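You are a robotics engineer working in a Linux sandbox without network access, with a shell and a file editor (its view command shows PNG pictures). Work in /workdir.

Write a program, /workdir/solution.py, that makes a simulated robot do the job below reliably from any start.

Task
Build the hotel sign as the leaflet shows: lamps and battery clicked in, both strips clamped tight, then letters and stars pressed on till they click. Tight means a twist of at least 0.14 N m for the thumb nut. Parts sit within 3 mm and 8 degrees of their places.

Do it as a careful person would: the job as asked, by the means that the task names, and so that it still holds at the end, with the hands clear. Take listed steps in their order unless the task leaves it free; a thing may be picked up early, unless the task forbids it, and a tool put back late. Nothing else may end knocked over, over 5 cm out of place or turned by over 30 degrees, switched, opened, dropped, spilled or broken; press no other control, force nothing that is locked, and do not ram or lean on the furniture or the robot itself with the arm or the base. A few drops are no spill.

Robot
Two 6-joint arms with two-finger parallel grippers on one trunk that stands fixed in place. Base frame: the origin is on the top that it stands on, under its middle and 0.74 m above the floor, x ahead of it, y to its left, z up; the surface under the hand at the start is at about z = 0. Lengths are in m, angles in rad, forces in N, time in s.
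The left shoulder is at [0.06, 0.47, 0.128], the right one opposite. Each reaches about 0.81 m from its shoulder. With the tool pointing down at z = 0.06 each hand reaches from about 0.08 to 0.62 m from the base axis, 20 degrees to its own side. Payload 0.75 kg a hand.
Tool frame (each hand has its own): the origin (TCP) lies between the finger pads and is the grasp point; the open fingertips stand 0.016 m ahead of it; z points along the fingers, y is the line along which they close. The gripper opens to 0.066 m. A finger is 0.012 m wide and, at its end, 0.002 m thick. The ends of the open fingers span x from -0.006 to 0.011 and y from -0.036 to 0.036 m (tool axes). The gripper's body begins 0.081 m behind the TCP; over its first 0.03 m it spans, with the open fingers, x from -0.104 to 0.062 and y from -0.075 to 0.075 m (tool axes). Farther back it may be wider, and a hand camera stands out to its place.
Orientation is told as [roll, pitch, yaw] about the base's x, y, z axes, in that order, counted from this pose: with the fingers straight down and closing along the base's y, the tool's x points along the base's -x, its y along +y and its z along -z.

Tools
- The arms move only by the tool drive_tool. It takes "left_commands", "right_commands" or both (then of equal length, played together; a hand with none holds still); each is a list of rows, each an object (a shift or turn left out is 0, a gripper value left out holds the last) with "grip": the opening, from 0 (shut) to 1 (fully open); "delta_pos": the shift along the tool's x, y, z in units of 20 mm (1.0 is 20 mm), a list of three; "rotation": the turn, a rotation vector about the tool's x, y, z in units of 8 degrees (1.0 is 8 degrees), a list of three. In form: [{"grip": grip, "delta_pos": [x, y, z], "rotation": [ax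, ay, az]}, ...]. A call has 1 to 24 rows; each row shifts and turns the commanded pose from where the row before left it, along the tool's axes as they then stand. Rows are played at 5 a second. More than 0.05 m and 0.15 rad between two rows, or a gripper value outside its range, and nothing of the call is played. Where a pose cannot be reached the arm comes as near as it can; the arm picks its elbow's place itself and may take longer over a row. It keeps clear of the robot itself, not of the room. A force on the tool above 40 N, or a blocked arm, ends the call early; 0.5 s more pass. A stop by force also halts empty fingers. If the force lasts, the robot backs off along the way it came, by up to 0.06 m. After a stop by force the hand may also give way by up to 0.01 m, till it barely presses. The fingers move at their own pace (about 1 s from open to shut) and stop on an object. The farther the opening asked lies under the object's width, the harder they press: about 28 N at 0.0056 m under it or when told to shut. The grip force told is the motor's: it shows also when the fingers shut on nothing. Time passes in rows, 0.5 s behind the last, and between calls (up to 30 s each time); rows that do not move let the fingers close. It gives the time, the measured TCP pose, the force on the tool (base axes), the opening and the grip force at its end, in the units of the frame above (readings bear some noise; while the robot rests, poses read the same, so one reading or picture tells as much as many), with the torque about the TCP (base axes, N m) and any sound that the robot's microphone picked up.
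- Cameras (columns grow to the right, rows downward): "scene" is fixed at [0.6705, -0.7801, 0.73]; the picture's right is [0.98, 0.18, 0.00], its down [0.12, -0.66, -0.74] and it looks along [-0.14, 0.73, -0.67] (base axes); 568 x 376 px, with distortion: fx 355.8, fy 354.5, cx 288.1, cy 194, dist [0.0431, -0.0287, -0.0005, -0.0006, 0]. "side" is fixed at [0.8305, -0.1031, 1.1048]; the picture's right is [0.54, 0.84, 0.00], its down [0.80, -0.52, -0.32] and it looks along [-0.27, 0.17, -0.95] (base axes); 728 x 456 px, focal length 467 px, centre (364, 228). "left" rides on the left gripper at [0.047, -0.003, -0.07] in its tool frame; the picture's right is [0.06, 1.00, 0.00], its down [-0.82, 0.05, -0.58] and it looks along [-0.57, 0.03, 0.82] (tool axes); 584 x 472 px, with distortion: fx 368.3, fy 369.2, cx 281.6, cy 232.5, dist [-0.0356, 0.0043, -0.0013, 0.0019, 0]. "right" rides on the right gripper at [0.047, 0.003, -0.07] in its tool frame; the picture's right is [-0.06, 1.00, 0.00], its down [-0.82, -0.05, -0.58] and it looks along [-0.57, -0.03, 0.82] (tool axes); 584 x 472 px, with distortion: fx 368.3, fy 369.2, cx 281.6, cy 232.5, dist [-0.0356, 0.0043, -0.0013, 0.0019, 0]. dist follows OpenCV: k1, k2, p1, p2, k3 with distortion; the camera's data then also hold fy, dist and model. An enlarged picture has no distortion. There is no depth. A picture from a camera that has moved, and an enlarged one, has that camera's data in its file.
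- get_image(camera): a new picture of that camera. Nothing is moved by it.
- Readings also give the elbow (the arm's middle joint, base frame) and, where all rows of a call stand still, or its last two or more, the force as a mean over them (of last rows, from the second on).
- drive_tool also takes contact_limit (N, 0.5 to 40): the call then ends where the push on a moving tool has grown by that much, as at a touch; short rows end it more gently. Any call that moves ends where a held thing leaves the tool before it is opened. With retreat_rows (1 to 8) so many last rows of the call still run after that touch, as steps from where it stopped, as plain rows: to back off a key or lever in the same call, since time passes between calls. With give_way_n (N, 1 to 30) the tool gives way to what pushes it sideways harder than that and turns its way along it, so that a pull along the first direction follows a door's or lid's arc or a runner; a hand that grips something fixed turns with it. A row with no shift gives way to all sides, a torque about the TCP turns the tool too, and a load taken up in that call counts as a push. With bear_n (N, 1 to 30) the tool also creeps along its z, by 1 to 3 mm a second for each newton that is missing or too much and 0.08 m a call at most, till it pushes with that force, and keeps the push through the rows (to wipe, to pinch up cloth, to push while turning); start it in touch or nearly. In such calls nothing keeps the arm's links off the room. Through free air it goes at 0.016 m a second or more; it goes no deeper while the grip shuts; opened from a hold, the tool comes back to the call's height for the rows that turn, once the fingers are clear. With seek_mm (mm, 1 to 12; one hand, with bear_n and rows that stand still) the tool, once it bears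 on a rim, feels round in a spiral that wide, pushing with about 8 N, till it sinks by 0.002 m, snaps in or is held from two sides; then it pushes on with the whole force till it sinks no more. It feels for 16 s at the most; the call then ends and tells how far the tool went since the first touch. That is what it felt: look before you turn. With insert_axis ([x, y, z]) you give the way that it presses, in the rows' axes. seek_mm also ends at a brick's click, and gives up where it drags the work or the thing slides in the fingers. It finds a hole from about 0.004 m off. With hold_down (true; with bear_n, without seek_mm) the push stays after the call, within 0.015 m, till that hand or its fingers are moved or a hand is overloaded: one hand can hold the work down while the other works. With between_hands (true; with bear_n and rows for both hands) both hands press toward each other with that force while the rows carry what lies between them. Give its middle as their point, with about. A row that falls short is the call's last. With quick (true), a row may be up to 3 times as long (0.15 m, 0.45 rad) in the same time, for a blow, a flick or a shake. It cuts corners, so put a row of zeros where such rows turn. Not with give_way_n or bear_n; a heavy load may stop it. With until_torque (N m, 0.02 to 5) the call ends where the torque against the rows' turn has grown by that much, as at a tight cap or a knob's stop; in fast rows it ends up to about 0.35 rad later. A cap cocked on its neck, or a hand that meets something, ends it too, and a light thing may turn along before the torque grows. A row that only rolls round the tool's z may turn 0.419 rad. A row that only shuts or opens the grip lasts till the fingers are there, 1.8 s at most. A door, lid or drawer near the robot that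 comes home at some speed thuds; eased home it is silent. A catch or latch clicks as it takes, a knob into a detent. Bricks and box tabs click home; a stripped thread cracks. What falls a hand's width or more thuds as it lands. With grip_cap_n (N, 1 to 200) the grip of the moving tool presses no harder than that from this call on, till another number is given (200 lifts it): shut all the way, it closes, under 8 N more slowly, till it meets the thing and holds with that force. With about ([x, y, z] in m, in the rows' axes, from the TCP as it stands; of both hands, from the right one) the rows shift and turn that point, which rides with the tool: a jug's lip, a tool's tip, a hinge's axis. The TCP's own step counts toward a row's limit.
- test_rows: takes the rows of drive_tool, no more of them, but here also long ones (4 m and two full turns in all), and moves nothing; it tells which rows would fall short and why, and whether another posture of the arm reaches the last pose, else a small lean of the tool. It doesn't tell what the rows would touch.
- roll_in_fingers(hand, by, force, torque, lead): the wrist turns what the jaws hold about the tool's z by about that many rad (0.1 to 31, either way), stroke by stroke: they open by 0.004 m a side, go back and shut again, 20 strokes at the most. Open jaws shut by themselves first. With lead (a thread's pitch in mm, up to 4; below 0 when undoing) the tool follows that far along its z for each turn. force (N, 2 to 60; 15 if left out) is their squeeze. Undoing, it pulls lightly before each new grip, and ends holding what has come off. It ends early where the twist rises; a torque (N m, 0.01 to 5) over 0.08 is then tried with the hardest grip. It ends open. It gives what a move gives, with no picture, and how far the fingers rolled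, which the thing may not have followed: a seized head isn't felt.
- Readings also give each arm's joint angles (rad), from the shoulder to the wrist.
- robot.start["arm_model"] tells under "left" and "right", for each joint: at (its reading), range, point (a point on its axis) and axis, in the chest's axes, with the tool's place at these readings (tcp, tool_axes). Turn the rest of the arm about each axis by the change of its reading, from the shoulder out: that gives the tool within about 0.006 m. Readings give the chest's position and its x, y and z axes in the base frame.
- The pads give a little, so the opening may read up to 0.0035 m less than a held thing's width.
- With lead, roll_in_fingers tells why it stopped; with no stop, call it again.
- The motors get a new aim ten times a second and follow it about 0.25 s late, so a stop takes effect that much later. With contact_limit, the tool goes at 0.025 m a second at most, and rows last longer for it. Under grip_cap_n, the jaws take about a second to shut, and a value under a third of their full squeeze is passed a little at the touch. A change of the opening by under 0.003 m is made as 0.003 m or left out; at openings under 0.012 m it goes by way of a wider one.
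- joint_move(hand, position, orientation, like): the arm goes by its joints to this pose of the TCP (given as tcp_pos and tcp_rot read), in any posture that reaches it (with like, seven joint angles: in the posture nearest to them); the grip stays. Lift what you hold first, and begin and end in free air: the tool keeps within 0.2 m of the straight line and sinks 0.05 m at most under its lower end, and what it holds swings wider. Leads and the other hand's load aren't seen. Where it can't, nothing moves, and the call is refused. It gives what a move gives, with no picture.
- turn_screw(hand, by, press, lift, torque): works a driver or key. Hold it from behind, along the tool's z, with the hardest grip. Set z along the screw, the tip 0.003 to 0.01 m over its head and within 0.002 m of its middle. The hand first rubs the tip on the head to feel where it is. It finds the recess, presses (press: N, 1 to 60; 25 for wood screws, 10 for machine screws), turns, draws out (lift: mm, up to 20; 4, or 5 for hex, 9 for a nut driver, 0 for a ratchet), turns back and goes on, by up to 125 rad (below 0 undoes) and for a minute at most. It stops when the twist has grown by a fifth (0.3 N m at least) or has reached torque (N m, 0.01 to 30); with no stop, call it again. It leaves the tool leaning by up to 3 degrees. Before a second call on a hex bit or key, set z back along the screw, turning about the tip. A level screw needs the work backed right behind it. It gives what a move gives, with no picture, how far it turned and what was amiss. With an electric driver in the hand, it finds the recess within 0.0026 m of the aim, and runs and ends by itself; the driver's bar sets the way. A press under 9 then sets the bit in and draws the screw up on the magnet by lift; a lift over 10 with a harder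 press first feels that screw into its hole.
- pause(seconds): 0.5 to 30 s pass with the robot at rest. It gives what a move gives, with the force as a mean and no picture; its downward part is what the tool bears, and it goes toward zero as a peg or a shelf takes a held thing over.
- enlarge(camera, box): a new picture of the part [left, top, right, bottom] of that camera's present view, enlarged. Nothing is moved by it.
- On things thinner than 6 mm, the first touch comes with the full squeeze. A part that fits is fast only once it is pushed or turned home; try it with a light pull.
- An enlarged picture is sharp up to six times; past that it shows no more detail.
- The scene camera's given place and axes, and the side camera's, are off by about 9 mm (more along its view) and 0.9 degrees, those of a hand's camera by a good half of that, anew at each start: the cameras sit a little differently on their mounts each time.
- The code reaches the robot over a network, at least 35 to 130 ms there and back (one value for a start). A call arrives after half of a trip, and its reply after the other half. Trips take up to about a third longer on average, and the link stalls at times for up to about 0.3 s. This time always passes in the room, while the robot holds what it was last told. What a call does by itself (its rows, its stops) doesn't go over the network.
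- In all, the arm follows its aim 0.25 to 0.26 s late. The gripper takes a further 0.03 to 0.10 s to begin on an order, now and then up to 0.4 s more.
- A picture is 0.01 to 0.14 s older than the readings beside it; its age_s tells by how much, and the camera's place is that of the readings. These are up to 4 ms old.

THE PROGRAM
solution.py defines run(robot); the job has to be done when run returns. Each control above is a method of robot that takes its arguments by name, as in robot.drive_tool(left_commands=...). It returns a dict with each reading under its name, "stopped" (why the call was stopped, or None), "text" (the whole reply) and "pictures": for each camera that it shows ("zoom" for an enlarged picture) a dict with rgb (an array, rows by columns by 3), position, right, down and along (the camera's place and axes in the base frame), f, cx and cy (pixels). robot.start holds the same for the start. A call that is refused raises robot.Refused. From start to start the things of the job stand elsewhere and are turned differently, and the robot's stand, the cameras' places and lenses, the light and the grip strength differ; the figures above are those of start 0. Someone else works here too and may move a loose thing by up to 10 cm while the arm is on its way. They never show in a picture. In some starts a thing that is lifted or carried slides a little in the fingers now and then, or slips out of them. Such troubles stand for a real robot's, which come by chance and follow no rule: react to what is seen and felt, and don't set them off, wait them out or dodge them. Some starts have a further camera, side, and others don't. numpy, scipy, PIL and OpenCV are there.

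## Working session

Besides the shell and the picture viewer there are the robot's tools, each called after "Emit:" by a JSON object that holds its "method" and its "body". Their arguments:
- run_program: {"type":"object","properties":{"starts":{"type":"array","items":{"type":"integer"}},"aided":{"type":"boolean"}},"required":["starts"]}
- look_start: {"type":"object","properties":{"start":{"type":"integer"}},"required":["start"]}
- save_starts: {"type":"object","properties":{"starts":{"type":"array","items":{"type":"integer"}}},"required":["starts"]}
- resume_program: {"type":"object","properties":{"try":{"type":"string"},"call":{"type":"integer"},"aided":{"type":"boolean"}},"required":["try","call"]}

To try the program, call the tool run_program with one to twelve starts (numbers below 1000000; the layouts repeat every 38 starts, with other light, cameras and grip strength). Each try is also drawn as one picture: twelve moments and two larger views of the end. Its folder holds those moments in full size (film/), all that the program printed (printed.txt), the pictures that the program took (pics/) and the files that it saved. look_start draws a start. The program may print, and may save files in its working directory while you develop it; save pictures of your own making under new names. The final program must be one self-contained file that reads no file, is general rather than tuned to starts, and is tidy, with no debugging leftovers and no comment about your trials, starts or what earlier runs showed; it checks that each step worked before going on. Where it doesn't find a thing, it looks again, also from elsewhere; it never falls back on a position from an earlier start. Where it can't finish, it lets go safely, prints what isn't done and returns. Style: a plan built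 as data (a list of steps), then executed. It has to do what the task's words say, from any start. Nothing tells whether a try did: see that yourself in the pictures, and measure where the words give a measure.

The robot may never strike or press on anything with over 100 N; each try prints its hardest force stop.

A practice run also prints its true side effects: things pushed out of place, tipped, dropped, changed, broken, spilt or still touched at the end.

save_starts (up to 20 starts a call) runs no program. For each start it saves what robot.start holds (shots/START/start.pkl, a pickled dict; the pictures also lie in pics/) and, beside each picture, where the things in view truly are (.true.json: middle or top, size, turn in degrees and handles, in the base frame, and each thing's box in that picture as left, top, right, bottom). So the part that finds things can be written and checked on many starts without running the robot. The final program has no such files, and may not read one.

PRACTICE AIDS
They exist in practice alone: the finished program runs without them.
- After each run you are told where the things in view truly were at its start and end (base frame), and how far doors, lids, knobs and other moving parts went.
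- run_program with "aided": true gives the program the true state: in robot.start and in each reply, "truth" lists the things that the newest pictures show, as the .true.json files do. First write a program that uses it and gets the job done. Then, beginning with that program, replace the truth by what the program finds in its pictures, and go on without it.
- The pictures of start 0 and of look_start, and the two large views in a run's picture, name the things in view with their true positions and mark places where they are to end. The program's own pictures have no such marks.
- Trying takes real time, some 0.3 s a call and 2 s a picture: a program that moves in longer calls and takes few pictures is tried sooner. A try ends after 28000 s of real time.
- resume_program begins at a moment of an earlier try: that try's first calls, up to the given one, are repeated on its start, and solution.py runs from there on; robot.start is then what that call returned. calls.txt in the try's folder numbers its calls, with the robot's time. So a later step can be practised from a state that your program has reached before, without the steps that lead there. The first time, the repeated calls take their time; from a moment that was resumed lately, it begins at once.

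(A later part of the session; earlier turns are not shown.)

```bash
cd /workdir && sed -n 267,714p runs/037_start49/log.txt | cut -c1-190 | head -230
```

```text
STEP 8 lay on the letter strip call 256 t 294.7 cpu 68 MB 243
  route letter strip [ 533 -289   18 -180    0] ('right', 'lean', 22, 'open', 65, 'tip', [-1, 0, -2], 'elbow 1.53')
     r jump #257 t 296.7 tip [ 517.5 -288.3   85.8] dq [-529 -518  826  109 -477 -529] lag [ -2 -41   1  -1  -4  -1] F [ 8.4  5.4 -0.7] Mz -0.07 w 65.9 0.0  
  thing 0.99 [ 531.6 -291.2   17.3 -180.     0.4] change [ 1.7  2.1 -0.3 -0.1  0.1 -0.3] v089
     r glide #259 t 298.0 tip [ 530.9 -290.4   44.3] dq [ -17   89   17  -21 -113   21] lag [ -6  -4   2  -1 -14   0] F [-0.3  1.3  2.4] Mz -0.04 w 65.9 0.0  
  thing 0.97 [ 531.3 -292.1   17.6 -179.9    0.2] change [ 0.3  0.8  0.3  0.1 -0.2  0. ] v090
     r glide #261 t 299.2 tip [ 532.9 -292.9   16.9] dq [ -6  47  30 -25 -79  30] lag [-2 -3  2  3 -6 -4] F [1.7 0.7 3.9] Mz -0.07 w 65.9 0.0  
     r grip #262 t 300.9 tip [ 532.3 -292.9   15.4] dq [ 0  1  4  0 -5  2] lag [-2 -4 -2  3 -1 -6] F [0.7 1.2 5.1] Mz -0.11 w 49.0 33.0  
     r glide #263 t 302.4 tip [ 506.7 -292.8  111.2] dq [  28 -211  -28   42  232  -42] lag [ -1 -42 -19   8  11 -11] F [ 1.3  0.  -5.1] Mz 0.01 w 49.0 32.7  
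  load 0.91 K [ 4.2 -0.  12.9] v091
  onward 0.4 ([391, 49, 22, -94, 0], 'SEAT', 'lean', 22, 'elbow 0.85') tip [-0.8  0.  -2.5] firm [0.]
     r jump #265 t 303.6 tip [ 506.  -293.4  141.4] dq [  0 -64   0   0   5   0] lag [  0 -41  -4   0  -5   0] F [ 6.5  3.7 -2.3] Mz 0.02 w 49.0 32.5  
     r jump #268 t 313.4 tip [390.6  31.6 149.7] dq [ 456  434 -695  442  269 5052] lag [ 0 -9 -8  7 -2  2] F [-2.2 -2.8  0.4] Mz 0.05 w 49.0 33.6  
     r jump #269 t 314.2 tip [390.4  32.2 102.6] dq [ 0 79  0  3 -2  0] lag [ 0 -8 -8  4  0  2] F [-4.6 -6.9 -1.7] Mz -0.03 w 49.0 32.6  
  sight 0.93 rel [19.3  1.4 82.4  0.2  0.   0.1] K [ 4.1 -0.  12.9] case 0.82 [425.7  46.8  -0.  -93.6   0.2] v092
     r glide #271 t 316.1 tip [390.4  46.   47.9] dq [ 19  97   4   2 -94   2] lag [  3  -3 -25   6   3   2] F [ -8.3 -10.7  -0.8] Mz 0.06 w 49.0 32.8  
  sight 0.91 rel [ 3.1 -1.6 29.3 -0.2 -0.3 -0. ] K [ 4.2 -0.  12.9] case 0.79 [426.7  46.1  -0.4 -93.8   0.3] v093
     r glide #273 t 317.4 tip [391.5  50.2  39.5] dq [  2  16   3   3 -31 -12] lag [  1   0 -15   2   5   3] F [1.1 1.4 3.2] Mz 0.02 w 49.0 32.8  
  sight 0.92 rel [-0.5  0.6 20.9  0.3  0.4  0.4] K [ 4.2 -0.  12.9] case 0.77 [426.   46.4  -0.4 -93.9   0.3] v094
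     r inch #275 t 318.9 tip [391.7  50.7  40.1] dq [ 0  0  0  2 -2  5] lag [  0 -23 -15   1   6   7] F [ 1.2  2.3 -0.9] Mz 0.03 w 49.0 33.0  
  sight 0.92 rel [-1.   0.  22.1 -0.4 -0.2 -0.1] K [ 4.2 -0.  12.9] case 0.77 [426.6  46.8  -0.9 -93.8   0.8] v095
     r inch #277 t 320.4 tip [392.5  50.4  40.3] dq [ 0  0  0 -5 -3 -5] lag [  0 -23 -15  -1   0   1] F [-2.4 -4.  -1.3] Mz -0.01 w 49.0 32.7  
  sight 0.92 rel [-0.7  1.4 20.9  0.5  0.5  0.4] K [ 4.2 -0.  12.9] case 0.75 [426.   46.5  -0.1 -94.    0.2] v096
     r inch #279 t 321.9 tip [392.   50.   40.5] dq [ 0  0 -2  0  6  7] lag [  0 -23 -13   7   1   4] F [-5.8 -8.2 -3.2] Mz 0.02 w 49.0 32.8  
  sight 0.92 rel [-0.4  1.  21.5  0.2  0.4 -0. ] K [ 4.2 -0.  12.9] case 0.76 [425.9  46.3  -0.2 -94.    0.2] v097
     r sink #281 t 323.6 tip [391.6  49.   25.4] dq [-2 25  2  7 -8 -2] lag [  2   0 -15   0   9   6] F [1.3 0.7 8.1] Mz 0.05 w 49.0 32.7  
  sight 0.92 rel [-0.2 -0.9  7.8 -1.  -0.9 -0.2] K [ 4.2 -0.  12.9] case 0.74 [427.4  45.9  -1.  -94.    0.5] v098
     r glide #283 t 324.9 tip [391.2  50.2  26.6] dq [  2 -18  38   5 -46 -16] lag [  0 -37   1  -1  -6  -3] F [7.8 8.8 3.3] Mz 0.07 w 49.0 32.8  
  sight 0.93 rel [-0.7 -0.7  8.4  0.   0.2 -0. ] K [ 4.2 -0.  12.9] case 0.78 [426.7  46.3  -0.6 -93.9   0.6] v099
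     r bear #285 t 327.3 tip [391.1  49.5  27.5] dq [ 0 -2  2 -2  0  4] lag [ 0 15  6 -7  3 -4] F [-4.8 -5.8  9.5] Mz -0.06 w 49.0 32.7  
     r bear #286 t 328.9 tip [391.1  48.7  26.3] dq [ -2  -3  11   6 -10  -4] lag [  1  -8 -11  -4  10  -1] F [5.2 6.8 7.9] Mz 0.18 w 49.0 32.7  
  sight 0.93 rel [-0.2 -0.9  8.5 -0.1  0.4 -0.3] K [ 4.2 -0.  12.9] case 0.77 [426.8  45.4  -0.7 -94.    0.5] v100
     r sink #288 t 330.6 tip [390.7  48.6  29.1] dq [ 0 -4  1  0  2 -3] lag [  1 -54 -12  -4   8   2] F [10.3 14.6 -3.4] Mz 0.06 w 49.0 32.9  
  sight 0.92 rel [ 0.4 -1.2 10.6 -0.2  0.1 -0.3] K [ 4.2 -0.  12.9] case 0.77 [426.8  45.9  -0.8 -93.9   0.8] v101
     r inch #290 t 332.1 tip [391.3  48.2  37.5] dq [  2  -5 -22 -16  29   9] lag [ -2 -16 -19   2   6  -2] F [-6.  -8.4 -1.6] Mz -0.04 w 49.0 32.6  
  sight 0.92 rel [ 0.3  0.3 18.1  0.4  0.1  0.1] K [ 4.2 -0.  12.9] case 0.79 [425.9  45.1  -0.2 -94.    0.3] v102
     r inch #292 t 333.6 tip [392.   49.5  39. ] dq [ 0  0 -4  2 -3  0] lag [  0 -21 -15   5  -3  -3] F [-5.1 -6.6 -2.3] Mz 0.03 w 49.0 32.5  
  sight 0.92 rel [-0.8  0.9 19.2  0.4  0.3  0. ] K [ 4.2 -0.  12.9] case 0.78 [425.7  45.4  -0.  -94.    0.4] v103
     r sink #294 t 335.2 tip [391.7  49.3  33.9] dq [ 0  9 -2  1 -2  1] lag [  0  12 -13   4  -1  -4] F [ -8.8 -14.1  10.9] Mz -0.1 w 49.0 33.1  
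  sight 0.92 rel [-1.1  0.6 14.8  0.2 -0.4 -0.1] K [ 4.1 -0.1 12.8] case 0.77 [425.8  45.1  -0.2 -93.9   0.4] v104
  sight 0.92 rel [-1.1  0.6 14.8  0.2 -0.4 -0.2] K [ 4.1 -0.1 12.8] case 0.77 [425.6  44.9  -0.2 -93.9   0.4] v105
     r sink #297 t 337.4 tip [391.2  48.6  33.7] dq [ 0  0  0 -1  2  2] lag [  0 -48 -13   5  -3  -6] F [ 3.8  5.2 -3. ] Mz -0.01 w 49.0 33.2  
  sight 0.92 rel [-1.1  0.9 15.1  0.3 -0.4 -0.2] K [ 4.2 -0.  12.8] case 0.78 [425.1  44.4  -0.3 -94.    0.2] v106
     r inch #299 t 338.9 tip [390.9  47.4  37.4] dq [  0   0 -14  -6  24   4] lag [  0 -21 -15   2   3  -2] F [-5.4 -7.6 -2.3] Mz -0.01 w 49.0 32.8  
  sight 0.91 rel [ 0.6  0.4 18.1  0.1 -0.9  0.1] K [ 4.1 -0.  12.8] case 0.77 [425.4  44.7  -0.2 -94.1   0.1] v107
     r inch #301 t 340.4 tip [391.9  49.5  41.5] dq [  0   0 -12   2   4   0] lag [  0 -21  -3   7 -11  -3] F [-2.4 -3.4 -0.8] Mz 0.05 w 49.0 32.7  
  sight 0.92 rel [-1.4  1.5 21.1  0.5  0.2  0.3] K [ 4.1 -0.  12.8] case 0.74 [425.1  44.6   0.3 -94.2   0.5] v108
     r inch #303 t 341.8 tip [390.3  49.1  40.1] dq [0 0 2 5 5 3] lag [  0 -21  -5   1   1   3] F [-2.7 -5.  -0.7] Mz -0.05 w 49.0 32.5  
  sight 0.92 rel [-1.4 -0.2 22.2 -0.4 -0.8 -0.2] K [ 4.1 -0.  12.8] case 0.77 [425.5  44.7  -0.8 -94.    0.4] v109
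     r inch #305 t 343.3 tip [391.4  48.2  40.4] dq [ 0  0  0 -8  0 -5] lag [  0 -21  -5   2  -4   0] F [1.4 0.5 0.3] Mz 0.01 w 49.0 32.4  
  sight 0.92 rel [-0.2  1.3 20.2  0.5 -0.2  0.4] K [ 4.1 -0.  12.8] case 0.75 [424.8  44.5   0.4 -94.2   0.5] v110
     r inch #307 t 344.9 tip [390.9  48.9  40.4] dq [0 0 0 5 0 5] lag [  0 -21  -5   4   4   6] F [ 1.7  2.5 -0.6] Mz 0.02 w 49.0 32.6  
  sight 0.92 rel [-1.   0.3 21.7 -0.2 -0.8 -0.1] K [ 4.1 -0.  12.9] case 0.77 [425.4  44.8  -0.4 -94.    0.3] v111
     r sink #309 t 346.6 tip [389.4  47.7  27.2] dq [ 0 21  3  3 -5 -2] lag [ 0  6 -8  1  9  8] F [4.3 3.8 7.5] Mz 0.24 w 49.0 33.0  
  sight 0.92 rel [ 0.5 -1.2  8.1 -0.9 -1.7 -0.1] K [ 4.1 -0.  12.8] case 0.75 [425.5  44.8  -0.2 -94.    0.2] v112
  sight 0.92 rel [ 0.4 -1.2  8.1 -0.9 -1.8 -0.2] K [ 4.2 -0.  12.8] case 0.75 [425.4  44.8  -0.2 -93.9   0.3] v113
     r bear #312 t 349.1 tip [389.9  47.   26.7] dq [-2  0  2  2 -2 -1] lag [  2  13   6 -11   5   1] F [ 5.3  6.  15.6] Mz 0.26 w 49.0 33.0  
     r bear #313 t 350.6 tip [388.9  47.6  26.7] dq [2 0 0 0 0 0] lag [ -2 -10  -2  -1   1  -1] F [4.5 5.5 5.7] Mz 0.14 w 49.0 32.2  
  sight 0.92 rel [ 0.4 -1.2  8.2 -1.  -1.7 -0.2] K [ 4.1 -0.  12.9] case 0.74 [425.2  44.9  -0.5 -93.9   0.3] v114
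     r sink #315 t 352.4 tip [389.8  47.8  32.5] dq [  0 -11   4  -3  -3   0] lag [ -2 -52  -6   2   4  -1] F [ 7.4 11.1 -2.7] Mz -0.03 w 49.0 32.8  
  sight 0.92 rel [ 0.1 -0.4 13.1 -0.5 -1.3 -0.1] K [ 4.1 -0.  12.9] case 0.76 [425.   44.6  -0.1 -94.    0.2] v115
     r glide #317 t 353.9 tip [388.1  44.9  43.9] dq [ -2 -28  14   3  10  -7] lag [ -3 -53   0   5  -1  -2] F [ 9.4 12.6 -2.5] Mz -0.01 w 49.0 33.0  
  sight 0.92 rel [ 1.3 -0.9 24.7 -0.5 -1.3 -0.3] K [ 4.1 -0.  12.8] case 0.78 [424.1  43.4  -0.2 -93.5   0.4] v116
     r glide #319 t 355.2 tip [388.3  45.   37. ] dq [ -2  -1  29  12 -38 -18] lag [ -2 -48   3   5 -11  -8] F [ 7.2 12.3 -0.5] Mz 0.09 w 49.0 33.5  
  sight 0.92 rel [ 1.2 -0.5 17.5 -0.2 -0.3 -0.1] K [ 4.1 -0.  12.9] case 0.78 [423.8  43.2  -0.  -93.5   0.1] v117
     r inch #321 t 356.7 tip [389.3  44.9  35.7] dq [  0  -2   9  -3 -14  -8] lag [  0 -21  -6  -1  -5  -1] F [-2.2 -2.6 -2.1] Mz -0.05 w 49.0 32.5  
  sight 0.92 rel [ 1.1 -0.2 16.5  0.2 -0.8  0.1] K [ 4.1 -0.  12.9] case 0.79 [424.3  43.1  -0.3 -93.4   0.6] v118
     r inch #323 t 358.2 tip [390.4  45.3  36. ] dq [ 0  0  0 -2 -7  6] lag [  0 -23  -6   0  -8  -8] F [2.7 5.5 0.5] Mz -0.14 w 49.0 33.0  
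  sight 0.92 rel [ 0.1  0.8 16.9  0.5 -0.1 -0.1] K [ 4.2 -0.  12.8] case 0.78 [424.4  42.5  -0.3 -93.6   0.2] v119
     r inch #325 t 359.6 tip [390.6  45.6  36.2] dq [ 0  0  0  0 -2  0] lag [  0 -23  -6  -2  -8  -8] F [ 0.9  2.2 -0.3] Mz -0.12 w 49.0 32.8  
  sight 0.92 rel [ 0.2  0.8 16.5  0.5  0.  -0.1] K [ 4.1 -0.  12.9] case 0.77 [424.5  42.7  -0.  -93.7   0.1] v120
     r inch #327 t 361.1 tip [390.5  45.5  36. ] dq [ 0  0  0  0  0 -1] lag [  0 -23  -6  -3  -9  -6] F [0.2 1.1 0.4] Mz -0.08 w 49.0 32.6  
  sight 0.92 rel [ 0.2  0.8 16.7  0.5  0.  -0.1] K [ 4.1 -0.  12.9] case 0.78 [424.5  42.7  -0.1 -93.6   0.1] v121
     r inch #329 t 362.6 tip [390.4  45.5  36. ] dq [0 0 0 0 0 0] lag [  0 -23  -6  -3 -10  -7] F [-6.8 -7.2 -1.2] Mz -0.17 w 49.0 32.4  
  sight 0.92 rel [ 0.1  1.  16.7  0.6  0.1 -0.1] K [ 4.1 -0.  12.9] case 0.78 [424.3  42.6  -0.1 -93.6   0. ] v122
     r inch #331 t 364.0 tip [390.8  46.   36.8] dq [ 0  0 -2  0  0  0] lag [  0 -23  -4  -4  -9  -6] F [-5.1 -5.4 -1.7] Mz -0.14 w 49.0 32.6  
  sight 0.92 rel [-0.2  1.1 17.2  0.6 -0.  -0.1] K [ 4.1 -0.  12.8] case 0.77 [424.4  42.7  -0.1 -93.6   0.2] v123
     r sink #333 t 365.7 tip [390.   46.7  33.8] dq [ 2  5  0  0 -4  1] lag [-2 12 -4 -4 -5 -7] F [-6.5 -8.1 11.7] Mz -0.15 w 49.0 32.7  
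  sight 0.92 rel [-1.3  0.5 15.4  0.5 -0.9 -0.3] K [ 4.1 -0.1 12.8] case 0.78 [424.3  42.7  -0.6 -93.4   0.6] v124
  sight 0.91 rel [-1.1  0.6 14.8  0.6 -0.4 -0.2] K [ 4.1 -0.1 12.8] case 0.78 [424.1  42.6  -0.1 -93.5   0.1] v125
     r sink #336 t 367.9 tip [390.2  46.4  34.2] dq [ 0  0  0 -2  0  0] lag [ -2 -52  -4  -2  -5  -7] F [ 3.3  5.4 -2.9] Mz -0.21 w 49.0 33.0  
  sight 0.92 rel [-1.   0.7 14.9  0.6 -0.4 -0.1] K [ 4.1 -0.  12.8] case 0.79 [424.3  42.4  -0.1 -93.6   0. ] v126
     r inch #338 t 369.4 tip [388.3  46.3  39.3] dq [  0  -2 -15   4  27   0] lag [  0 -21 -15   0   2   5] F [-6.1 -7.7 -1.8] Mz -0.03 w 49.0 33.3  
  sight 0.92 rel [-1.4 -0.8 20.   0.  -1.   0. ] K [ 4.1 -0.  12.8] case 0.78 [423.9  42.   -0.1 -93.4   0.3] v127
     r inch #340 t 370.9 tip [388.5  46.6  40. ] dq [ 0  0 -2  0  0  0] lag [  0 -23 -13  -6   6   5] F [-2.6 -3.  -1.7] Mz -0.02 w 49.0 32.4  
  sight 0.92 rel [-1.1 -0.4 19.7  0.3 -0.7  0.2] K [ 4.1 -0.  12.8] case 0.78 [423.6  42.3   0.3 -93.6   0.1] v128
     r inch #342 t 372.4 tip [388.   45.7  40.2] dq [ 0  0 -4 -2 10  0] lag [  0 -23  -9  -4  -2   7] F [-6.4 -7.8 -2.7] Mz -0.03 w 49.0 32.5  
  sight 0.92 rel [-0.3 -1.2 20.   0.1 -1.   0.3] K [ 4.1 -0.  12.8] case 0.79 [423.9  42.1   0.3 -93.5   0.1] v129
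     r inch #344 t 373.9 tip [389.1  45.6  40.6] dq [ 0  0 -3 -5  0  9] lag [  0 -23  -6   0  -7   0] F [-5.9 -7.9 -3.1] Mz -0.03 w 49.0 32.8  
  sight 0.91 rel [-0.8  0.1 22.2  0.  -1.4 -0.2] K [ 4.1 -0.  12.8] case 0.76 [423.8  42.   -0.5 -93.5   0.4] v130
     r inch #346 t 375.5 tip [389.1  45.7  41.7] dq [ 0  0 -2  0  2 -3] lag [  0 -23  -4   7   2  -5] F [ 0.6 -0.6 -1.1] Mz -0.06 w 49.0 32.7  
  sight 0.92 rel [-0.7 -0.2 22.3  0.  -1.4  0. ] K [ 4.1 -0.  12.8] case 0.76 [424.   42.   -0.1 -93.5   0.3] v131
     r sink #348 t 377.2 tip [387.6  44.3  27.5] dq [-2 23  2  9 -4  0] lag [ 2  6 -6 -2  6 -5] F [-5.5 -7.3  5.6] Mz -0.07 w 49.0 33.3  
  sight 0.92 rel [ 0.3 -1.3  8.9 -0.9 -1.8 -0.3] K [ 4.1 -0.  12.8] case 0.75 [423.9  41.7  -0.3 -93.5   0.3] v132
  sight 0.93 rel [ 0.3 -1.3  8.7 -0.9 -1.8 -0.3] K [ 4.2 -0.  12.9] case 0.77 [423.8  41.6  -0.1 -93.5   0.2] v133
     r bear #351 t 379.6 tip [387.6  44.2  28. ] dq [0 0 0 0 0 0] lag [ 0 11  8 -9  3  0] F [ 3.8  4.7 13.6] Mz 0.27 w 49.0 32.6  
     r bear #352 t 381.2 tip [387.5  44.3  27.5] dq [ 0  0  2  1 -3 -2] lag [  0 -13  -2  -1   3   2] F [4.4 5.4 5.3] Mz 0.1 w 49.0 33.0  
  sight 0.92 rel [ 0.4 -1.2  8.5 -0.8 -1.6 -0.2] K [ 4.1 -0.  12.9] case 0.75 [423.7  41.7  -0.2 -93.5   0. ] v134
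     r sink #354 t 382.9 tip [387.7  44.4  31.8] dq [ 0 -7  0 -1  3  2] lag [  0 -59  -2   0   0   0] F [ 3.8  6.  -6. ] Mz -0.07 w 49.0 32.7  
  sight 0.92 rel [ 0.3 -1.2 12.6 -0.8 -1.8 -0.3] K [ 4.1 -0.  12.9] case 0.76 [423.7  41.7  -0.2 -93.5   0.3] v135
     r glide #356 t 384.4 tip [387.   42.2  46.4] dq [ -3 -38  26   7  -7  -9] lag [ -5 -51  -5   7  -2 -11] F [ 9.9 12.6 -1.4] Mz 0.08 w 49.0 32.7  
  sight 0.91 rel [ 2.9 -0.4 26.5 -0.2 -0.5 -0.2] K [ 4.1 -0.  12.9] case 0.78 [422.6  41.9   0.2 -93.5   0.1] v136
     r glide #358 t 385.7 tip [386.3  42.6  36.7] dq [  1   7  21   7 -31 -16] lag [  2   3 -16   2   5   2] F [2.1 1.2 4.9] Mz 0.07 w 49.0 32.6  
  sight 0.92 rel [ 2.  -2.4 17.6 -0.1 -0.7  0. ] K [ 4.1 -0.  12.9] case 0.78 [423.5  41.7  -0.2 -93.3   0.4] v137
     r inch #360 t 387.2 tip [388.7  44.9  36.3] dq [  0   2   2   0 -21  -1] lag [  0 -26 -18   2  -3  -6] F [ 0.5  0.5 -0.2] Mz 0.0 w 49.0 32.5  
  sight 0.91 rel [-1.4  0.4 18.3  0.7  0.1 -0.2] K [ 4.1 -0.  12.8] case 0.78 [423.3  40.9  -0.5 -93.4   0.3] v138
     r inch #362 t 388.8 tip [389.4  45.5  38.7] dq [ 0 -2  0  0 -2  0] lag [  0 -22 -18  -4  -4  -8] F [-0.1  1.1 -0.3] Mz -0.16 w 49.0 32.7  
  sight 0.92 rel [-1.6  0.5 18.7  0.7  0.1 -0.2] K [ 4.1 -0.  12.8] case 0.77 [423.4  41.    0.1 -93.4   0.4] v139
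     r inch #364 t 390.3 tip [390.7  46.1  40.3] dq [ 0  0 -6 -4  0 -7] lag [  0 -24 -12   0  -6  -1] F [-2.4 -2.2 -1.6] Mz 0.08 w 49.0 33.4  
  sight 0.92 rel [-1.7  2.4 18.3  1.7  1.4  0.7] K [ 4.1 -0.  12.8] case 0.73 [422.9  41.3   0.9 -93.9   0.9] v140
     r inch #366 t 391.8 tip [390.3  45.9  38.6] dq [ 0  0  0  0  5 19] lag [  0 -24 -12   9   6  -1] F [-0.6 -1.7 -1.5] Mz -0.05 w 49.0 32.5  
  sight 0.93 rel [-1.7  1.1 19.2  0.7  0.2 -0.7] K [ 4.1 -0.  12.9] case 0.79 [423.9  41.4  -0.1 -93.4   0.2] v141
     r inch #368 t 393.3 tip [389.3  46.2  38.7] dq [  0   0   0   5   2 -18] lag [  0 -24 -12   5   3   0] F [ 2.9  3.5 -0.8] Mz -0.02 w 49.0 32.9  
  sight 0.91 rel [-2.1  0.4 19.7  0.9 -0.1  0.1] K [ 4.1 -0.  12.8] case 0.77 [423.5  41.3  -0.1 -93.3   0.5] v142
     r inch #370 t 394.8 tip [389.8  45.8  39.4] dq [ 0  0 -1 -3  0  0] lag [  0 -24 -11  -2  -4   6] F [-6.  -7.6 -2.4] Mz -0.1 w 49.0 32.5  
  sight 0.92 rel [-2.3  1.1 19.9  1.1 -0.   0.1] K [ 4.1 -0.  12.8] case 0.76 [423.3  40.8   0.1 -93.2   0.4] v143
     r sink #372 t 396.5 tip [389.8  45.9  34.5] dq [ 0  9  0  2 -5  2] lag [  0  15 -11  -4   1   4] F [-7.  -9.8 12.2] Mz 0.04 w 49.0 33.5  
  sight 0.91 rel [-2.2  1.8 16.   0.9 -1.1 -0.1] K [ 4.1 -0.  12.7] case 0.75 [422.8  41.   -0.2 -93.2   0.4] v144
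  sight 0.91 rel [-2.1  1.8 16.2  0.9 -1.  -0. ] K [ 4.1 -0.  12.7] case 0.76 [422.8  41.   -0.  -93.2   0.3] v145
     r sink #375 t 398.7 tip [390.7  45.2  35.9] dq [ 0  0 -2 -6  2  0] lag [  0 -54  -9   2  -1   4] F [ 6.3  8.1 -3.8] Mz 0.07 w 49.0 32.9  
  sight 0.92 rel [-1.4  2.1 15.9  1.1 -0.7  0.2] K [ 4.1 -0.  12.7] case 0.77 [423.3  40.9   0.2 -93.3   0.2] v146
     r inch #377 t 400.1 tip [388.3  42.9  39.3] dq [  0  -2 -14  -3  36  19] lag [  0 -22 -19   1   7  -2] F [-4.4 -6.4 -3.3] Mz 0.01 w 49.0 32.7  
  sight 0.91 rel [ 1.4 -0.2 18.7 -0.1 -1.7 -0.2] K [ 4.1 -0.  12.7] case 0.79 [423.3  40.9   0.3 -93.4   0.2] v147
     r inch #379 t 401.7 tip [388.5  44.2  40.4] dq [ 0  0 -5  3  0 -8] lag [  0 -24 -14   3  -3  -1] F [-0.8 -1.8 -1.2] Mz 0.09 w 49.0 32.8  
  sight 0.91 rel [-0.4  0.  20.9  0.1 -1.5  0.1] K [ 4.1 -0.  12.8] case 0.79 [423.3  40.7   0.  -93.4   0. ] v148
     r inch #381 t 403.1 tip [387.7  43.2  39.9] dq [ 0  0  0 -1  6  0] lag [  0 -24 -14  -3   2   8] F [-1.3 -2.2 -2.6] Mz -0.06 w 49.0 33.1  
  sight 0.92 rel [ 0.4 -0.6 20.8 -0.  -1.8  0.2] K [ 4.1 -0.  12.8] case 0.78 [423.3  40.6  -0.2 -93.3   0. ] v149
     r inch #383 t 404.6 tip [388.6  42.5  39.8] dq [ 0  0  0 -6  0 10] lag [  0 -24 -14   1   1  -1] F [-0.4 -2.7 -1.6] Mz 0.01 w 49.0 33.0  
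  sight 0.92 rel [ 0.8  0.1 21.4 -0.1 -2.2 -0.3] K [ 4.1 -0.  12.8] case 0.78 [423.5  40.6  -0.4 -93.3   0.2] v150
     r inch #385 t 406.1 tip [389.1  43.4  42.2] dq [ 0  0 -6  0  3 -2] lag [  0 -24  -8   6  -3  -8] F [-6.  -7.6 -2.2] Mz -0.04 w 49.0 33.0  
  sight 0.91 rel [ 0.2  0.3 22.7  0.  -2.1 -0.1] K [ 4.1 -0.  12.7] case 0.77 [423.6  40.6  -0.1 -93.3   0.2] v151
     r sink #387 t 407.9 tip [387.3  43.4  28.5] dq [ 0 24 -1  9 -5 -1] lag [ 0 10 -7 -3  2 -7] F [ -7.3 -11.    9.3] Mz 0.02 w 49.0 32.7  
  sight 0.92 rel [ 0.5 -1.1  8.4 -0.8 -0.6 -0.2] K [ 4.2 -0.  12.8] case 0.76 [423.3  40.7   0.3 -93.5   0.3] v152
     r glide #389 t 409.4 tip [388.5  44.7  28.8] dq [  0  -9  19   4 -30  -9] lag [  0 -42   7  -1 -12  -7] F [7.8 9.4 1.8] Mz 0.09 w 49.0 32.9  
  sight 0.92 rel [-0.8 -0.6 10.  -0.2 -0.3 -0.2] K [ 4.2 -0.  12.8] case 0.76 [423.8  40.9  -0.3 -93.4   0.3] v153
     r bear #391 t 411.9 tip [388.5  44.   28.1] dq [ 0 -1  5 -2 -5  2] lag [ 0 13  3 -7  8 -2] F [ 0.9  0.7 12. ] Mz 0.03 w 49.0 32.6  
     r bear #392 t 413.5 tip [388.4  44.   28.6] dq [ 0  0 -2  0  3  3] lag [ -1 -11   0   3  -1  -7] F [-4.9 -6.   2. ] Mz -0.03 w 49.0 32.5  
  sight 0.92 rel [-0.4 -0.6  9.5 -0.3 -0.2 -0.5] K [ 4.2 -0.  12.8] case 0.76 [423.8  40.6  -0.2 -93.4   0.2] v154
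     r sink #394 t 415.2 tip [388.4  43.1  28.6] dq [ 0  0 -1 -4  4  0] lag [ -1 -59   1   7  -5  -7] F [ 2.6  4.4 -5.3] Mz -0.02 w 49.0 33.0  
  sight 0.92 rel [ 0.2 -0.2  9.3 -0.1 -0.1 -0.3] K [ 4.2 -0.  12.8] case 0.77 [423.6  40.3  -0.  -93.5   0.2] v155
     r inch #396 t 416.7 tip [387.8  44.7  37.1] dq [  0   0 -30   2  37   0] lag [  0 -22 -10   4   1   4] F [-7.4 -7.9 -2.4] Mz -0.02 w 49.0 32.6  
  sight 0.93 rel [-1.6 -0.6 17.7 -0.5 -0.5 -0. ] K [ 4.2 -0.  12.8] case 0.78 [423.2  40.2   0.  -93.3   0. ] v156
     r sink #398 t 418.4 tip [387.3  43.7  28. ] dq [-1 17 -4  2  3  5] lag [ 1  5 -6  2 -2 -1] F [-1.9 -4.   7.5] Mz 0.1 w 49.0 32.9  
  sight 0.92 rel [ 0.1 -1.2  8.6 -1.2 -1.  -0.2] K [ 4.2 -0.  12.8] case 0.75 [423.4  40.7  -0.  -93.4   0.1] v157
     r glide #400 t 419.8 tip [387.4  44.7  28. ] dq [  3 -16  35   0 -45 -12] lag [  0 -39   9   3 -15  -9] F [6.7 8.2 2.7] Mz 0.09 w 49.0 33.0  
  sight 0.92 rel [-0.9 -0.8  9.9 -0.1 -0.3 -0.2] K [ 4.2 -0.  12.8] case 0.77 [423.2  41.   -0.4 -93.2   0.3] v158
     r bear #402 t 422.3 tip [388.7  43.6  28.6] dq [-2  0  0 -2  1  9] lag [ 2 14  8 -7  2 -9] F [-2.6 -4.5 10.1] Mz -0.11 w 49.0 32.3  
     r bear #403 t 423.9 tip [388.6  44.1  29. ] dq [ 0  0 -1  2  0 -4] lag [ -1 -10   2   1  -1  -8] F [-1.9 -2.   4.2] Mz -0.07 w 49.0 33.0  
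  sight 0.92 rel [-0.7 -0.6  9.5 -0.2 -0.2 -0.4] K [ 4.2 -0.  12.7] case 0.76 [423.9  40.4  -0.1 -93.4   0.1] v159
     r sink #405 t 425.5 tip [388.1  43.8  29.3] dq [ 0 -1  0  0  2 -3] lag [ -1 -56   2   1  -3  -5] F [ 5.9  9.1 -3.9] Mz -0.08 w 49.0 33.2  
  sight 0.92 rel [-0.4 -0.8  9.9 -0.2 -0.1 -0.2] K [ 4.2 -0.  12.8] case 0.77 [423.7  40.3  -0.1 -93.4   0.1] v160
     r inch #407 t 427.0 tip [388.7  42.1  37.3] dq [  2   0 -34 -23  49  14] lag [ -2 -21  -8   1  -2   1] F [-6.2 -9.2 -2.2] Mz -0.03 w 49.0 33.2  
  sight 0.92 rel [ 1.2  1.3 17.5  0.1 -1.   0.1] K [ 4.2 -0.  12.8] case 0.77 [422.4  40.2   0.2 -93.4   0.3] v161
     r inch #409 t 428.5 tip [388.4  42.8  37.7] dq [ 0  0 -1  4  0  3] lag [  0 -21  -7   3  -2   0] F [-0.8 -0.9 -0.1] Mz 0.05 w 49.0 33.4  
  sight 0.92 rel [ 0.9  1.2 17.6 -0.1 -0.8 -0.1] K [ 4.2 -0.  12.8] case 0.77 [422.2  40.6   0.3 -93.4   0.4] v162
     r sink #411 t 430.2 tip [387.9  42.7  28.7] dq [ 0 15  0  3 -5  0] lag [ 0  7 -7  0  3  0] F [-6.2 -8.7  6. ] Mz 0.04 w 49.0 33.0  
  sight 0.92 rel [ 0.3 -1.1  9.1 -0.7 -1.6 -0.2] K [ 4.2 -0.  12.7] case 0.75 [423.8  40.2   0.  -93.4   0.1] v163
  sight 0.92 rel [ 0.3 -1.1  9.1 -0.7 -1.6 -0.2] K [ 4.2 -0.  12.7] case 0.75 [423.7  40.1  -0.1 -93.4   0.1] v164
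     r bear #414 t 432.8 tip [387.2  42.2  26.9] dq [0 2 0 0 2 0] lag [ 0 12  8 -9  1  0] F [ 0.2  0.3 12.4] Mz 0.17 w 49.0 33.1  
     r bear #415 t 434.4 tip [387.2  42.7  28. ] dq [ 0 -2  1  2 -2  0] lag [  0 -11   5  -1  -5  -1] F [0.5 1.2 6.6] Mz 0.03 w 49.0 33.0  
  sight 0.92 rel [ 0.3 -1.1  9.  -0.8 -1.6 -0.3] K [ 4.2 -0.  12.8] case 0.76 [423.3  40.1  -0.1 -93.4   0. ] v165
     r sink #417 t 436.0 tip [387.1  42.5  28.2] dq [  0  -5  11   2 -11  -3] lag [  0 -57  -6  -3   6   2] F [ 8.1 12.6 -5. ] Mz 0.04 w 49.0 33.2  
  sight 0.92 rel [ 0.3 -1.3  9.7 -0.5 -1.3 -0.3] K [ 4.2 -0.  12.7] case 0.76 [423.4  40.1  -0.3 -93.4   0. ] v166
     r glide #419 t 437.4 tip [387.   39.9  43.8] dq [ -5 -28   2   5  23  -4] lag [ -2 -54 -12   3  -1  -6] F [ 0.9  0.7 -6.3] Mz -0.05 w 49.0 33.1  
  sight 0.92 rel [ 3.1  0.3 23.2 -0.5 -0.8 -0.3] K [ 4.2 -0.  12.7] case 0.77 [421.6  39.9   0.6 -93.2   0.2] v167
     r glide #421 t 439.0 tip [386.1  41.   34.5] dq [  3   9  14   2 -26  -8] lag [ 2 -7  0  5 -7 -6] F [0.6 0.7 3.3] Mz 0.02 w 49.0 32.8  
  sight 0.92 rel [ 1.  -1.3 15.9 -0.3 -0.7 -0.1] K [ 4.2 -0.  12.7] case 0.78 [422.4  39.4  -0.2 -93.2   0.1] v168
     r inch #423 t 440.5 tip [386.9  42.5  35.2] dq [ 2  0  1 -4 -9  1] lag [ -2 -24  -1   1  -5  -8] F [-0.7  0.7 -0.3] Mz -0.05 w 49.0 32.6  
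  sight 0.92 rel [ 0.6 -0.8 15.2  0.  -0.4 -0. ] K [ 4.2 -0.  12.8] case 0.78 [422.5  40.    0.2 -93.3   0.1] v169
     r inch #425 t 442.0 tip [387.6  42.8  38.3] dq [  0   2 -17  -5  18   0] lag [  0 -26  -7   1  -7   4] F [-6.3 -7.5 -2.3] Mz -0.06 w 49.0 32.5  
  sight 0.92 rel [-0.5  0.5 19.5  0.3 -0.5  0.3] K [ 4.2 -0.  12.8] case 0.77 [422.   39.6  -0.1 -93.3   0.3] v170
     r sink #427 t 443.7 tip [388.1  42.1  28.9] dq [-2 17  0  3 -4  2] lag [ 2  4 -7 -2 -3  2] F [-1.7 -2.8  7.2] Mz 0.09 w 49.0 32.5  
  sight 0.92 rel [ 0.2 -0.8  9.2 -0.6 -1.3 -0. ] K [ 4.2 -0.  12.8] case 0.75 [423.5  39.5  -0.  -93.3   0.1] v171
  sight 0.93 rel [ 0.2 -0.8  9.2 -0.5 -1.4 -0.1] K [ 4.2 -0.  12.8] case 0.75 [423.5  39.4  -0.1 -93.2   0.2] v172
     r bear #430 t 446.3 tip [387.7  41.8  27.8] dq [ 0  0  2  0 -2  5] lag [ 0 10  6 -9  5 -5] F [-1.  -0.7 11.8] Mz 0.02 w 49.0 33.2  
     r bear #431 t 447.9 tip [387.4  42.1  27.9] dq [ 0  0  0  2  0 -3] lag [  0 -14  -1  -2   0  -3] F [4.6 5.3 8.6] Mz 0.08 w 49.0 32.7  
  sight 0.92 rel [ 0.2 -0.8  9.3 -0.7 -1.5 -0.3] K [ 4.2 -0.  12.8] case 0.75 [423.2  39.5  -0.3 -93.2   0.3] v173
     r sink #433 t 449.6 tip [388.   42.3  34.4] dq [  0 -14   8   0  -7   2] lag [  0 -51  -9  -2   7  -5] F [ 7.  10.5 -3.9] Mz -0.11 w 49.0 33.1  
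  sight 0.92 rel [ 0.1 -0.  13.7 -0.1 -0.4 -0.3] K [ 4.2 -0.  12.8] case 0.78 [422.6  39.2   0.6 -93.4   0.3] v174
!!! TROUBLE in enter the letter strip doesn't go on v175
     r grip #435 t 451.0 tip [387.8  42.2  33.8] dq [0 0 0 0 0 0] lag [  0 -51  -9  -2   7  -5] F [ 7.2 10.3 -3.7] Mz -0.05 w 49.0 32.7  
     r glide #436 t 452.0 tip [383.7  36.1  65. ] dq [ -1 -43 -33 -12  95  24] lag [ -5 -54 -12  -2   6   1] F [ 0.6  1.4 -5.2] Mz -0.03 w 49.0 32.9  
  onward 1.7 ([534, -306, 22, -180, 0], 'REST', 'lean', 22, 'elbow 1.56') tip [-0.9  0.  -2.6] firm [0.]
     r glide #437 t 452.9 tip [383.1  34.8  72.2] dq [  0  -4 -19  -5  31  12] lag [ -5 -53 -12   0   0  -2] F [-0.4  0.6 -5.6] Mz 0.01 w 49.0 32.7  
     r jump #438 t 453.9 tip [385.   36.  152.3] dq [   0 -134    0   -4    0    0] lag [  0 -53  -4   4   0   0] F [ 4.8  5.2 -2.4] Mz 0.01 w 49.0 33.2  
     r jump #441 t 463.7 tip [ 515.1 -305.5  165.6] dq [ -505  -475   693  -436  -298 -5108] lag [ -4 -37  -7   4  -5  -9] F [ 5.7  3.6 -1.5] Mz -0.08 w 49.0 32.8  
     r jump #442 t 464.7 tip [ 516.5 -305.1  105.3] dq [ -1 126  -2   2   0  -2] lag [-3 -3 -5  2 -5 -7] F [-2.5 -0.5  0.7] Mz -0.08 w 49.0 32.9  
     r glide #443 t 465.9 tip [ 533.2 -307.7   29.8] dq [ -21  162   26  -32 -166   30] lag [-1 -1 -5  2 -1 -3] F [1.5 0.6 3.1] Mz -0.08 w 49.0 33.1  
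     r inch #444 t 466.9 tip [ 533.8 -305.5   29.2] dq [ 0  2  0 11 -9 -2] lag [  0 -29  -5  -2  -3  -4] F [ 0.7  0.9 -1.5] Mz -0.01 w 49.0 32.9  
     r glide #445 t 468.1 tip [ 534.7 -306.3   18.4] dq [  1  22   6 -20 -23  10] lag [ 2 -1  2 -1 -5  3] F [1.7 0.2 5.4] Mz -0.06 w 49.0 32.7  
     r grip #446 t 469.1 tip [ 534.7 -306.2   17.3] dq [ 0  2  1  0 -3  0] lag [ 2 -3  1 -1 -2  3] F [1.3 0.7 4. ] Mz -0.04 w 65.2 0.1  
     r glide #447 t 470.2 tip [ 524.2 -305.9   78.5] dq [  11 -132  -19   30  134  -31] lag [  1 -40  -7   7  17 -12] F [ 8.8  4.  -2. ] Mz 0.04 w 65.2 0.0  
     r jump #448 t 472.9 tip [ 369.4 -449.7  215.2] dq [-337 -412  -14  215  803 2370] lag [ -5 -30 -14   5   5   5] F [ 1.3  0.1 -4.9] Mz 0.02 w 65.2 0.0  
     l jump #449 t 474.5 tip [396.8 109.9 138.7] dq [-745  638 -604   -5  -37  252] lag [ -5  -5 -12   1  -3   2] F [-7.4  7.7 -3.2] Mz 0.05 w 25.1 0.2  
     l grip #450 t 475.9 tip [396.6 108.7 136.6] dq [-2  6 -3  0  0  3] lag [ -3 -11  -9   1  -3  -1] F [-7.6  9.4 -3. ] Mz -0.03 w 65.5 0.1  
   case 0.81 [422.6  43.4   0.  -92.7   0. ] err [ 2.4  0.  -0.4 -5.2  1.6  1.4] v176
     l jump #452 t 478.2 tip [372.6 449.  219.7] dq [ 753 -644  607    7   42 -250] lag [  4 -29   3  -3   2   0] F [ 7.6 -2.   2.4] Mz -0.02 w 65.5 0.0  
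     r jump #453 t 479.5 tip [ 461.3 -343.1  155.8] dq [ 243  432 -347   -9  -19   31] lag [  4  -1 -16  -3  -3   3] F [-9.  -2.6 -1.7] Mz 0.02 w 65.2 0.0  
  shots v177
  route letter strip [ 534 -306   17 -180    0] ('right', 'lean', 22, 'open', 65, 'tip', [-1, 0, -2], 'elbow 1.55')
     r jump #455 t 482.6 tip [ 518.2 -306.4   83.6] dq [   96   -27   342  -188  -724 -2413] lag [  0 -40  -3   1   0  -6] F [ 9.9  3.8 -1.1] Mz -0.05 w 65.2 0.0  
  thing 0.99 [ 531.3 -305.2   18.1 -179.5    0.9] change [ 2.4 -0.9  1.1  0.1 -0.9  0.1] v178
     r glide #457 t 483.8 tip [ 531.9 -305.6   41.9] dq [-14  99   0  -6 -98  -6] lag [ -2  -3 -17   0   5   0] F [-6.8 -2.5  0.7] Mz -0.06 w 65.2 0.0  
  thing 0.97 [ 532.4 -304.7   19.1 -179.4    1.1] change [-1.1 -0.5  1.   0.3 -0.1  0.2] v179
     r glide #459 t 485.1 tip [ 532.6 -305.9   16.7] dq [  0  47  19 -19 -58  28] lag [ 3 -1 -3 -2 -4  0] F [0.9 0.6 3.8] Mz -0.05 w 65.2 0.1  
     r inch #460 t 486.1 tip [ 534.3 -304.2   16.5] dq [  1   2   0   0 -12   7] lag [ -1 -27  -3   5   1  -7] F [4.3 1.8 0.7] Mz -0.06 w 65.2 0.1  
     r grip #461 t 487.8 tip [ 533.8 -304.8   15.9] dq [ 0  0  2 -3  0  4] lag [ -1 -27  -5   8   1 -11] F [3.8 1.2 0.1] Mz -0.05 w 49.0 32.8  
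     r glide #462 t 489.3 tip [ 509.3 -306.7  109.5] dq [  18 -204  -33   45  236  -49] lag [  6 -43 -18  -2   7   3] F [ 0.8  0.7 -5.6] Mz 0.0 w 49.0 32.9  
  load 0.93 K [ 4.4 -0.  12.6] v180
  onward 0.4 ([388, 45, 22, -93, 0], 'SEAT', 'lean', 22, 'elbow 0.89') tip [-0.7  0.  -2.8] firm [0.]
     r jump #464 t 490.5 tip [ 509.  -305.9  139.4] dq [  2 -63   0   0   1   2] lag [ -2 -40  -4   0  -1  -2] F [ 8.4  4.8 -0.8] Mz -0.01 w 49.0 32.5  
     r jump #467 t 500.2 tip [387.4  26.6 145.8] dq [ 485  407 -634  435  229 5080] lag [  2  -8 -18   2   4   9] F [-7.2 -9.8 -4. ] Mz -0.02 w 49.0 33.2  
     r jump #468 t 501.2 tip [387.6  26.9 101.8] dq [ 0 76 -3  0  0  7] lag [  2  -4 -15   2   4   2] F [-2.9 -4.8  0.6] Mz 0.06 w 49.0 33.2  
  sight 0.93 rel [15.3  4.4 80.7  0.8  1.2  0.6] K [ 4.4 -0.  12.6] case 0.80 [417.5  38.4  -0.  -93.5   0.8] v181
     r glide #470 t 503.0 tip [382.8  38.6  47.7] dq [ 22  91   7  -6 -71  16] lag [  3  -7 -15   0  -3   7] F [-3.2 -5.9  0.8] Mz 0.09 w 49.0 33.3  
  sight 0.92 rel [ 2.2 -2.6 30.3 -0.1 -1.2 -0.2] K [ 4.4 -0.  12.6] case 0.78 [419.8  38.7  -0.3 -93.2   0.2] v182
     r glide #472 t 504.3 tip [384.   40.4  35.5] dq [ -5  16  22  20 -44 -24] lag [-3 -9  0  4 -5 -6] F [2.5 3.2 5. ] Mz 0.03 w 49.2 33.1  
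  sight 0.92 rel [ 2.5 -1.  17.1 -0.6 -0.8 -0. ] K [ 4.4 -0.  12.6] case 0.77 [420.   39.9  -0.3 -93.3   0.1] v183
     r inch #474 t 505.8 tip [385.3  42.   34.5] dq [ -1   0   9   8 -23  -9] lag [  1 -26  -9   0   4  -1] F [ 2.9  5.7 -0.4] Mz 0.05 w 49.0 32.6  
  sight 0.92 rel [ 0.5 -0.1 15.6 -0.3 -0.7 -0.2] K [ 4.4 -0.  12.6] case 0.78 [420.2  39.8  -0.2 -93.2   0.3] v184
     r inch #476 t 507.4 tip [385.4  43.   39.4] dq [  0   0 -17  -1  18   3] lag [  0 -26 -11   1   0  -4] F [-3.9 -4.6 -2.3] Mz -0.04 w 49.0 32.9  
  sight 0.91 rel [-0.8  0.2 20.9 -0.5 -0.7 -0. ] K [ 4.4 -0.  12.6] case 0.79 [420.   39.5  -0.4 -93.2   0.3] v185
     r sink #478 t 509.1 tip [384.1  42.1  28.5] dq [ 0 19  0  3 -2  0] lag [  0   1 -11  -2   2  -4] F [-7.1 -9.7  3.8] Mz -0.17 w 49.0 32.8  
  sight 0.92 rel [ 0.3 -0.9  9.3 -1.1 -1.6 -0.1] K [ 4.4 -0.  12.6] case 0.76 [419.9  39.6  -0.1 -93.2   0.2] v186
  sight 0.92 rel [ 0.3 -0.9  9.3 -1.2 -1.6 -0.1] K [ 4.4 -0.  12.7] case 0.76 [419.8  39.5  -0.1 -93.2   0.1] v187
     r bear #481 t 511.6 tip [384.3  41.8  28. ] dq [ 0  0  1 -2 -2 -1] lag [ 0  8  7 -8  5  1] F [ 4.4  6.  13.2] Mz 0.08 w 49.0 32.8  
     r bear #482 t 513.2 tip [384.   42.   28.1] dq [0 0 0 2 0 0] lag [ -1 -15  -2   0   2   0] F [-1.5 -1.6  2.8] Mz -0.06 w 49.0 32.8  
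  sight 0.92 rel [ 0.2 -0.7  9.1 -1.  -1.3 -0.1] K [ 4.4 -0.  12.6] case 0.75 [419.7  39.4  -0.1 -93.3   0.1] v188
     r sink #484 t 514.9 tip [384.6  41.6  33.3] dq [ -2 -12   7   4  -3  -2] lag [  1 -52  -9  -4   5   2] F [ 6.8 10.3 -3.2] Mz -0.08 w 49.0 33.3  
  sight 0.92 rel [ 0.2 -0.2 14.2 -0.9 -1.  -0.2] K [ 4.4 -0.  12.6] case 0.78 [419.7  39.1  -0.  -93.2   0. ] v189
```

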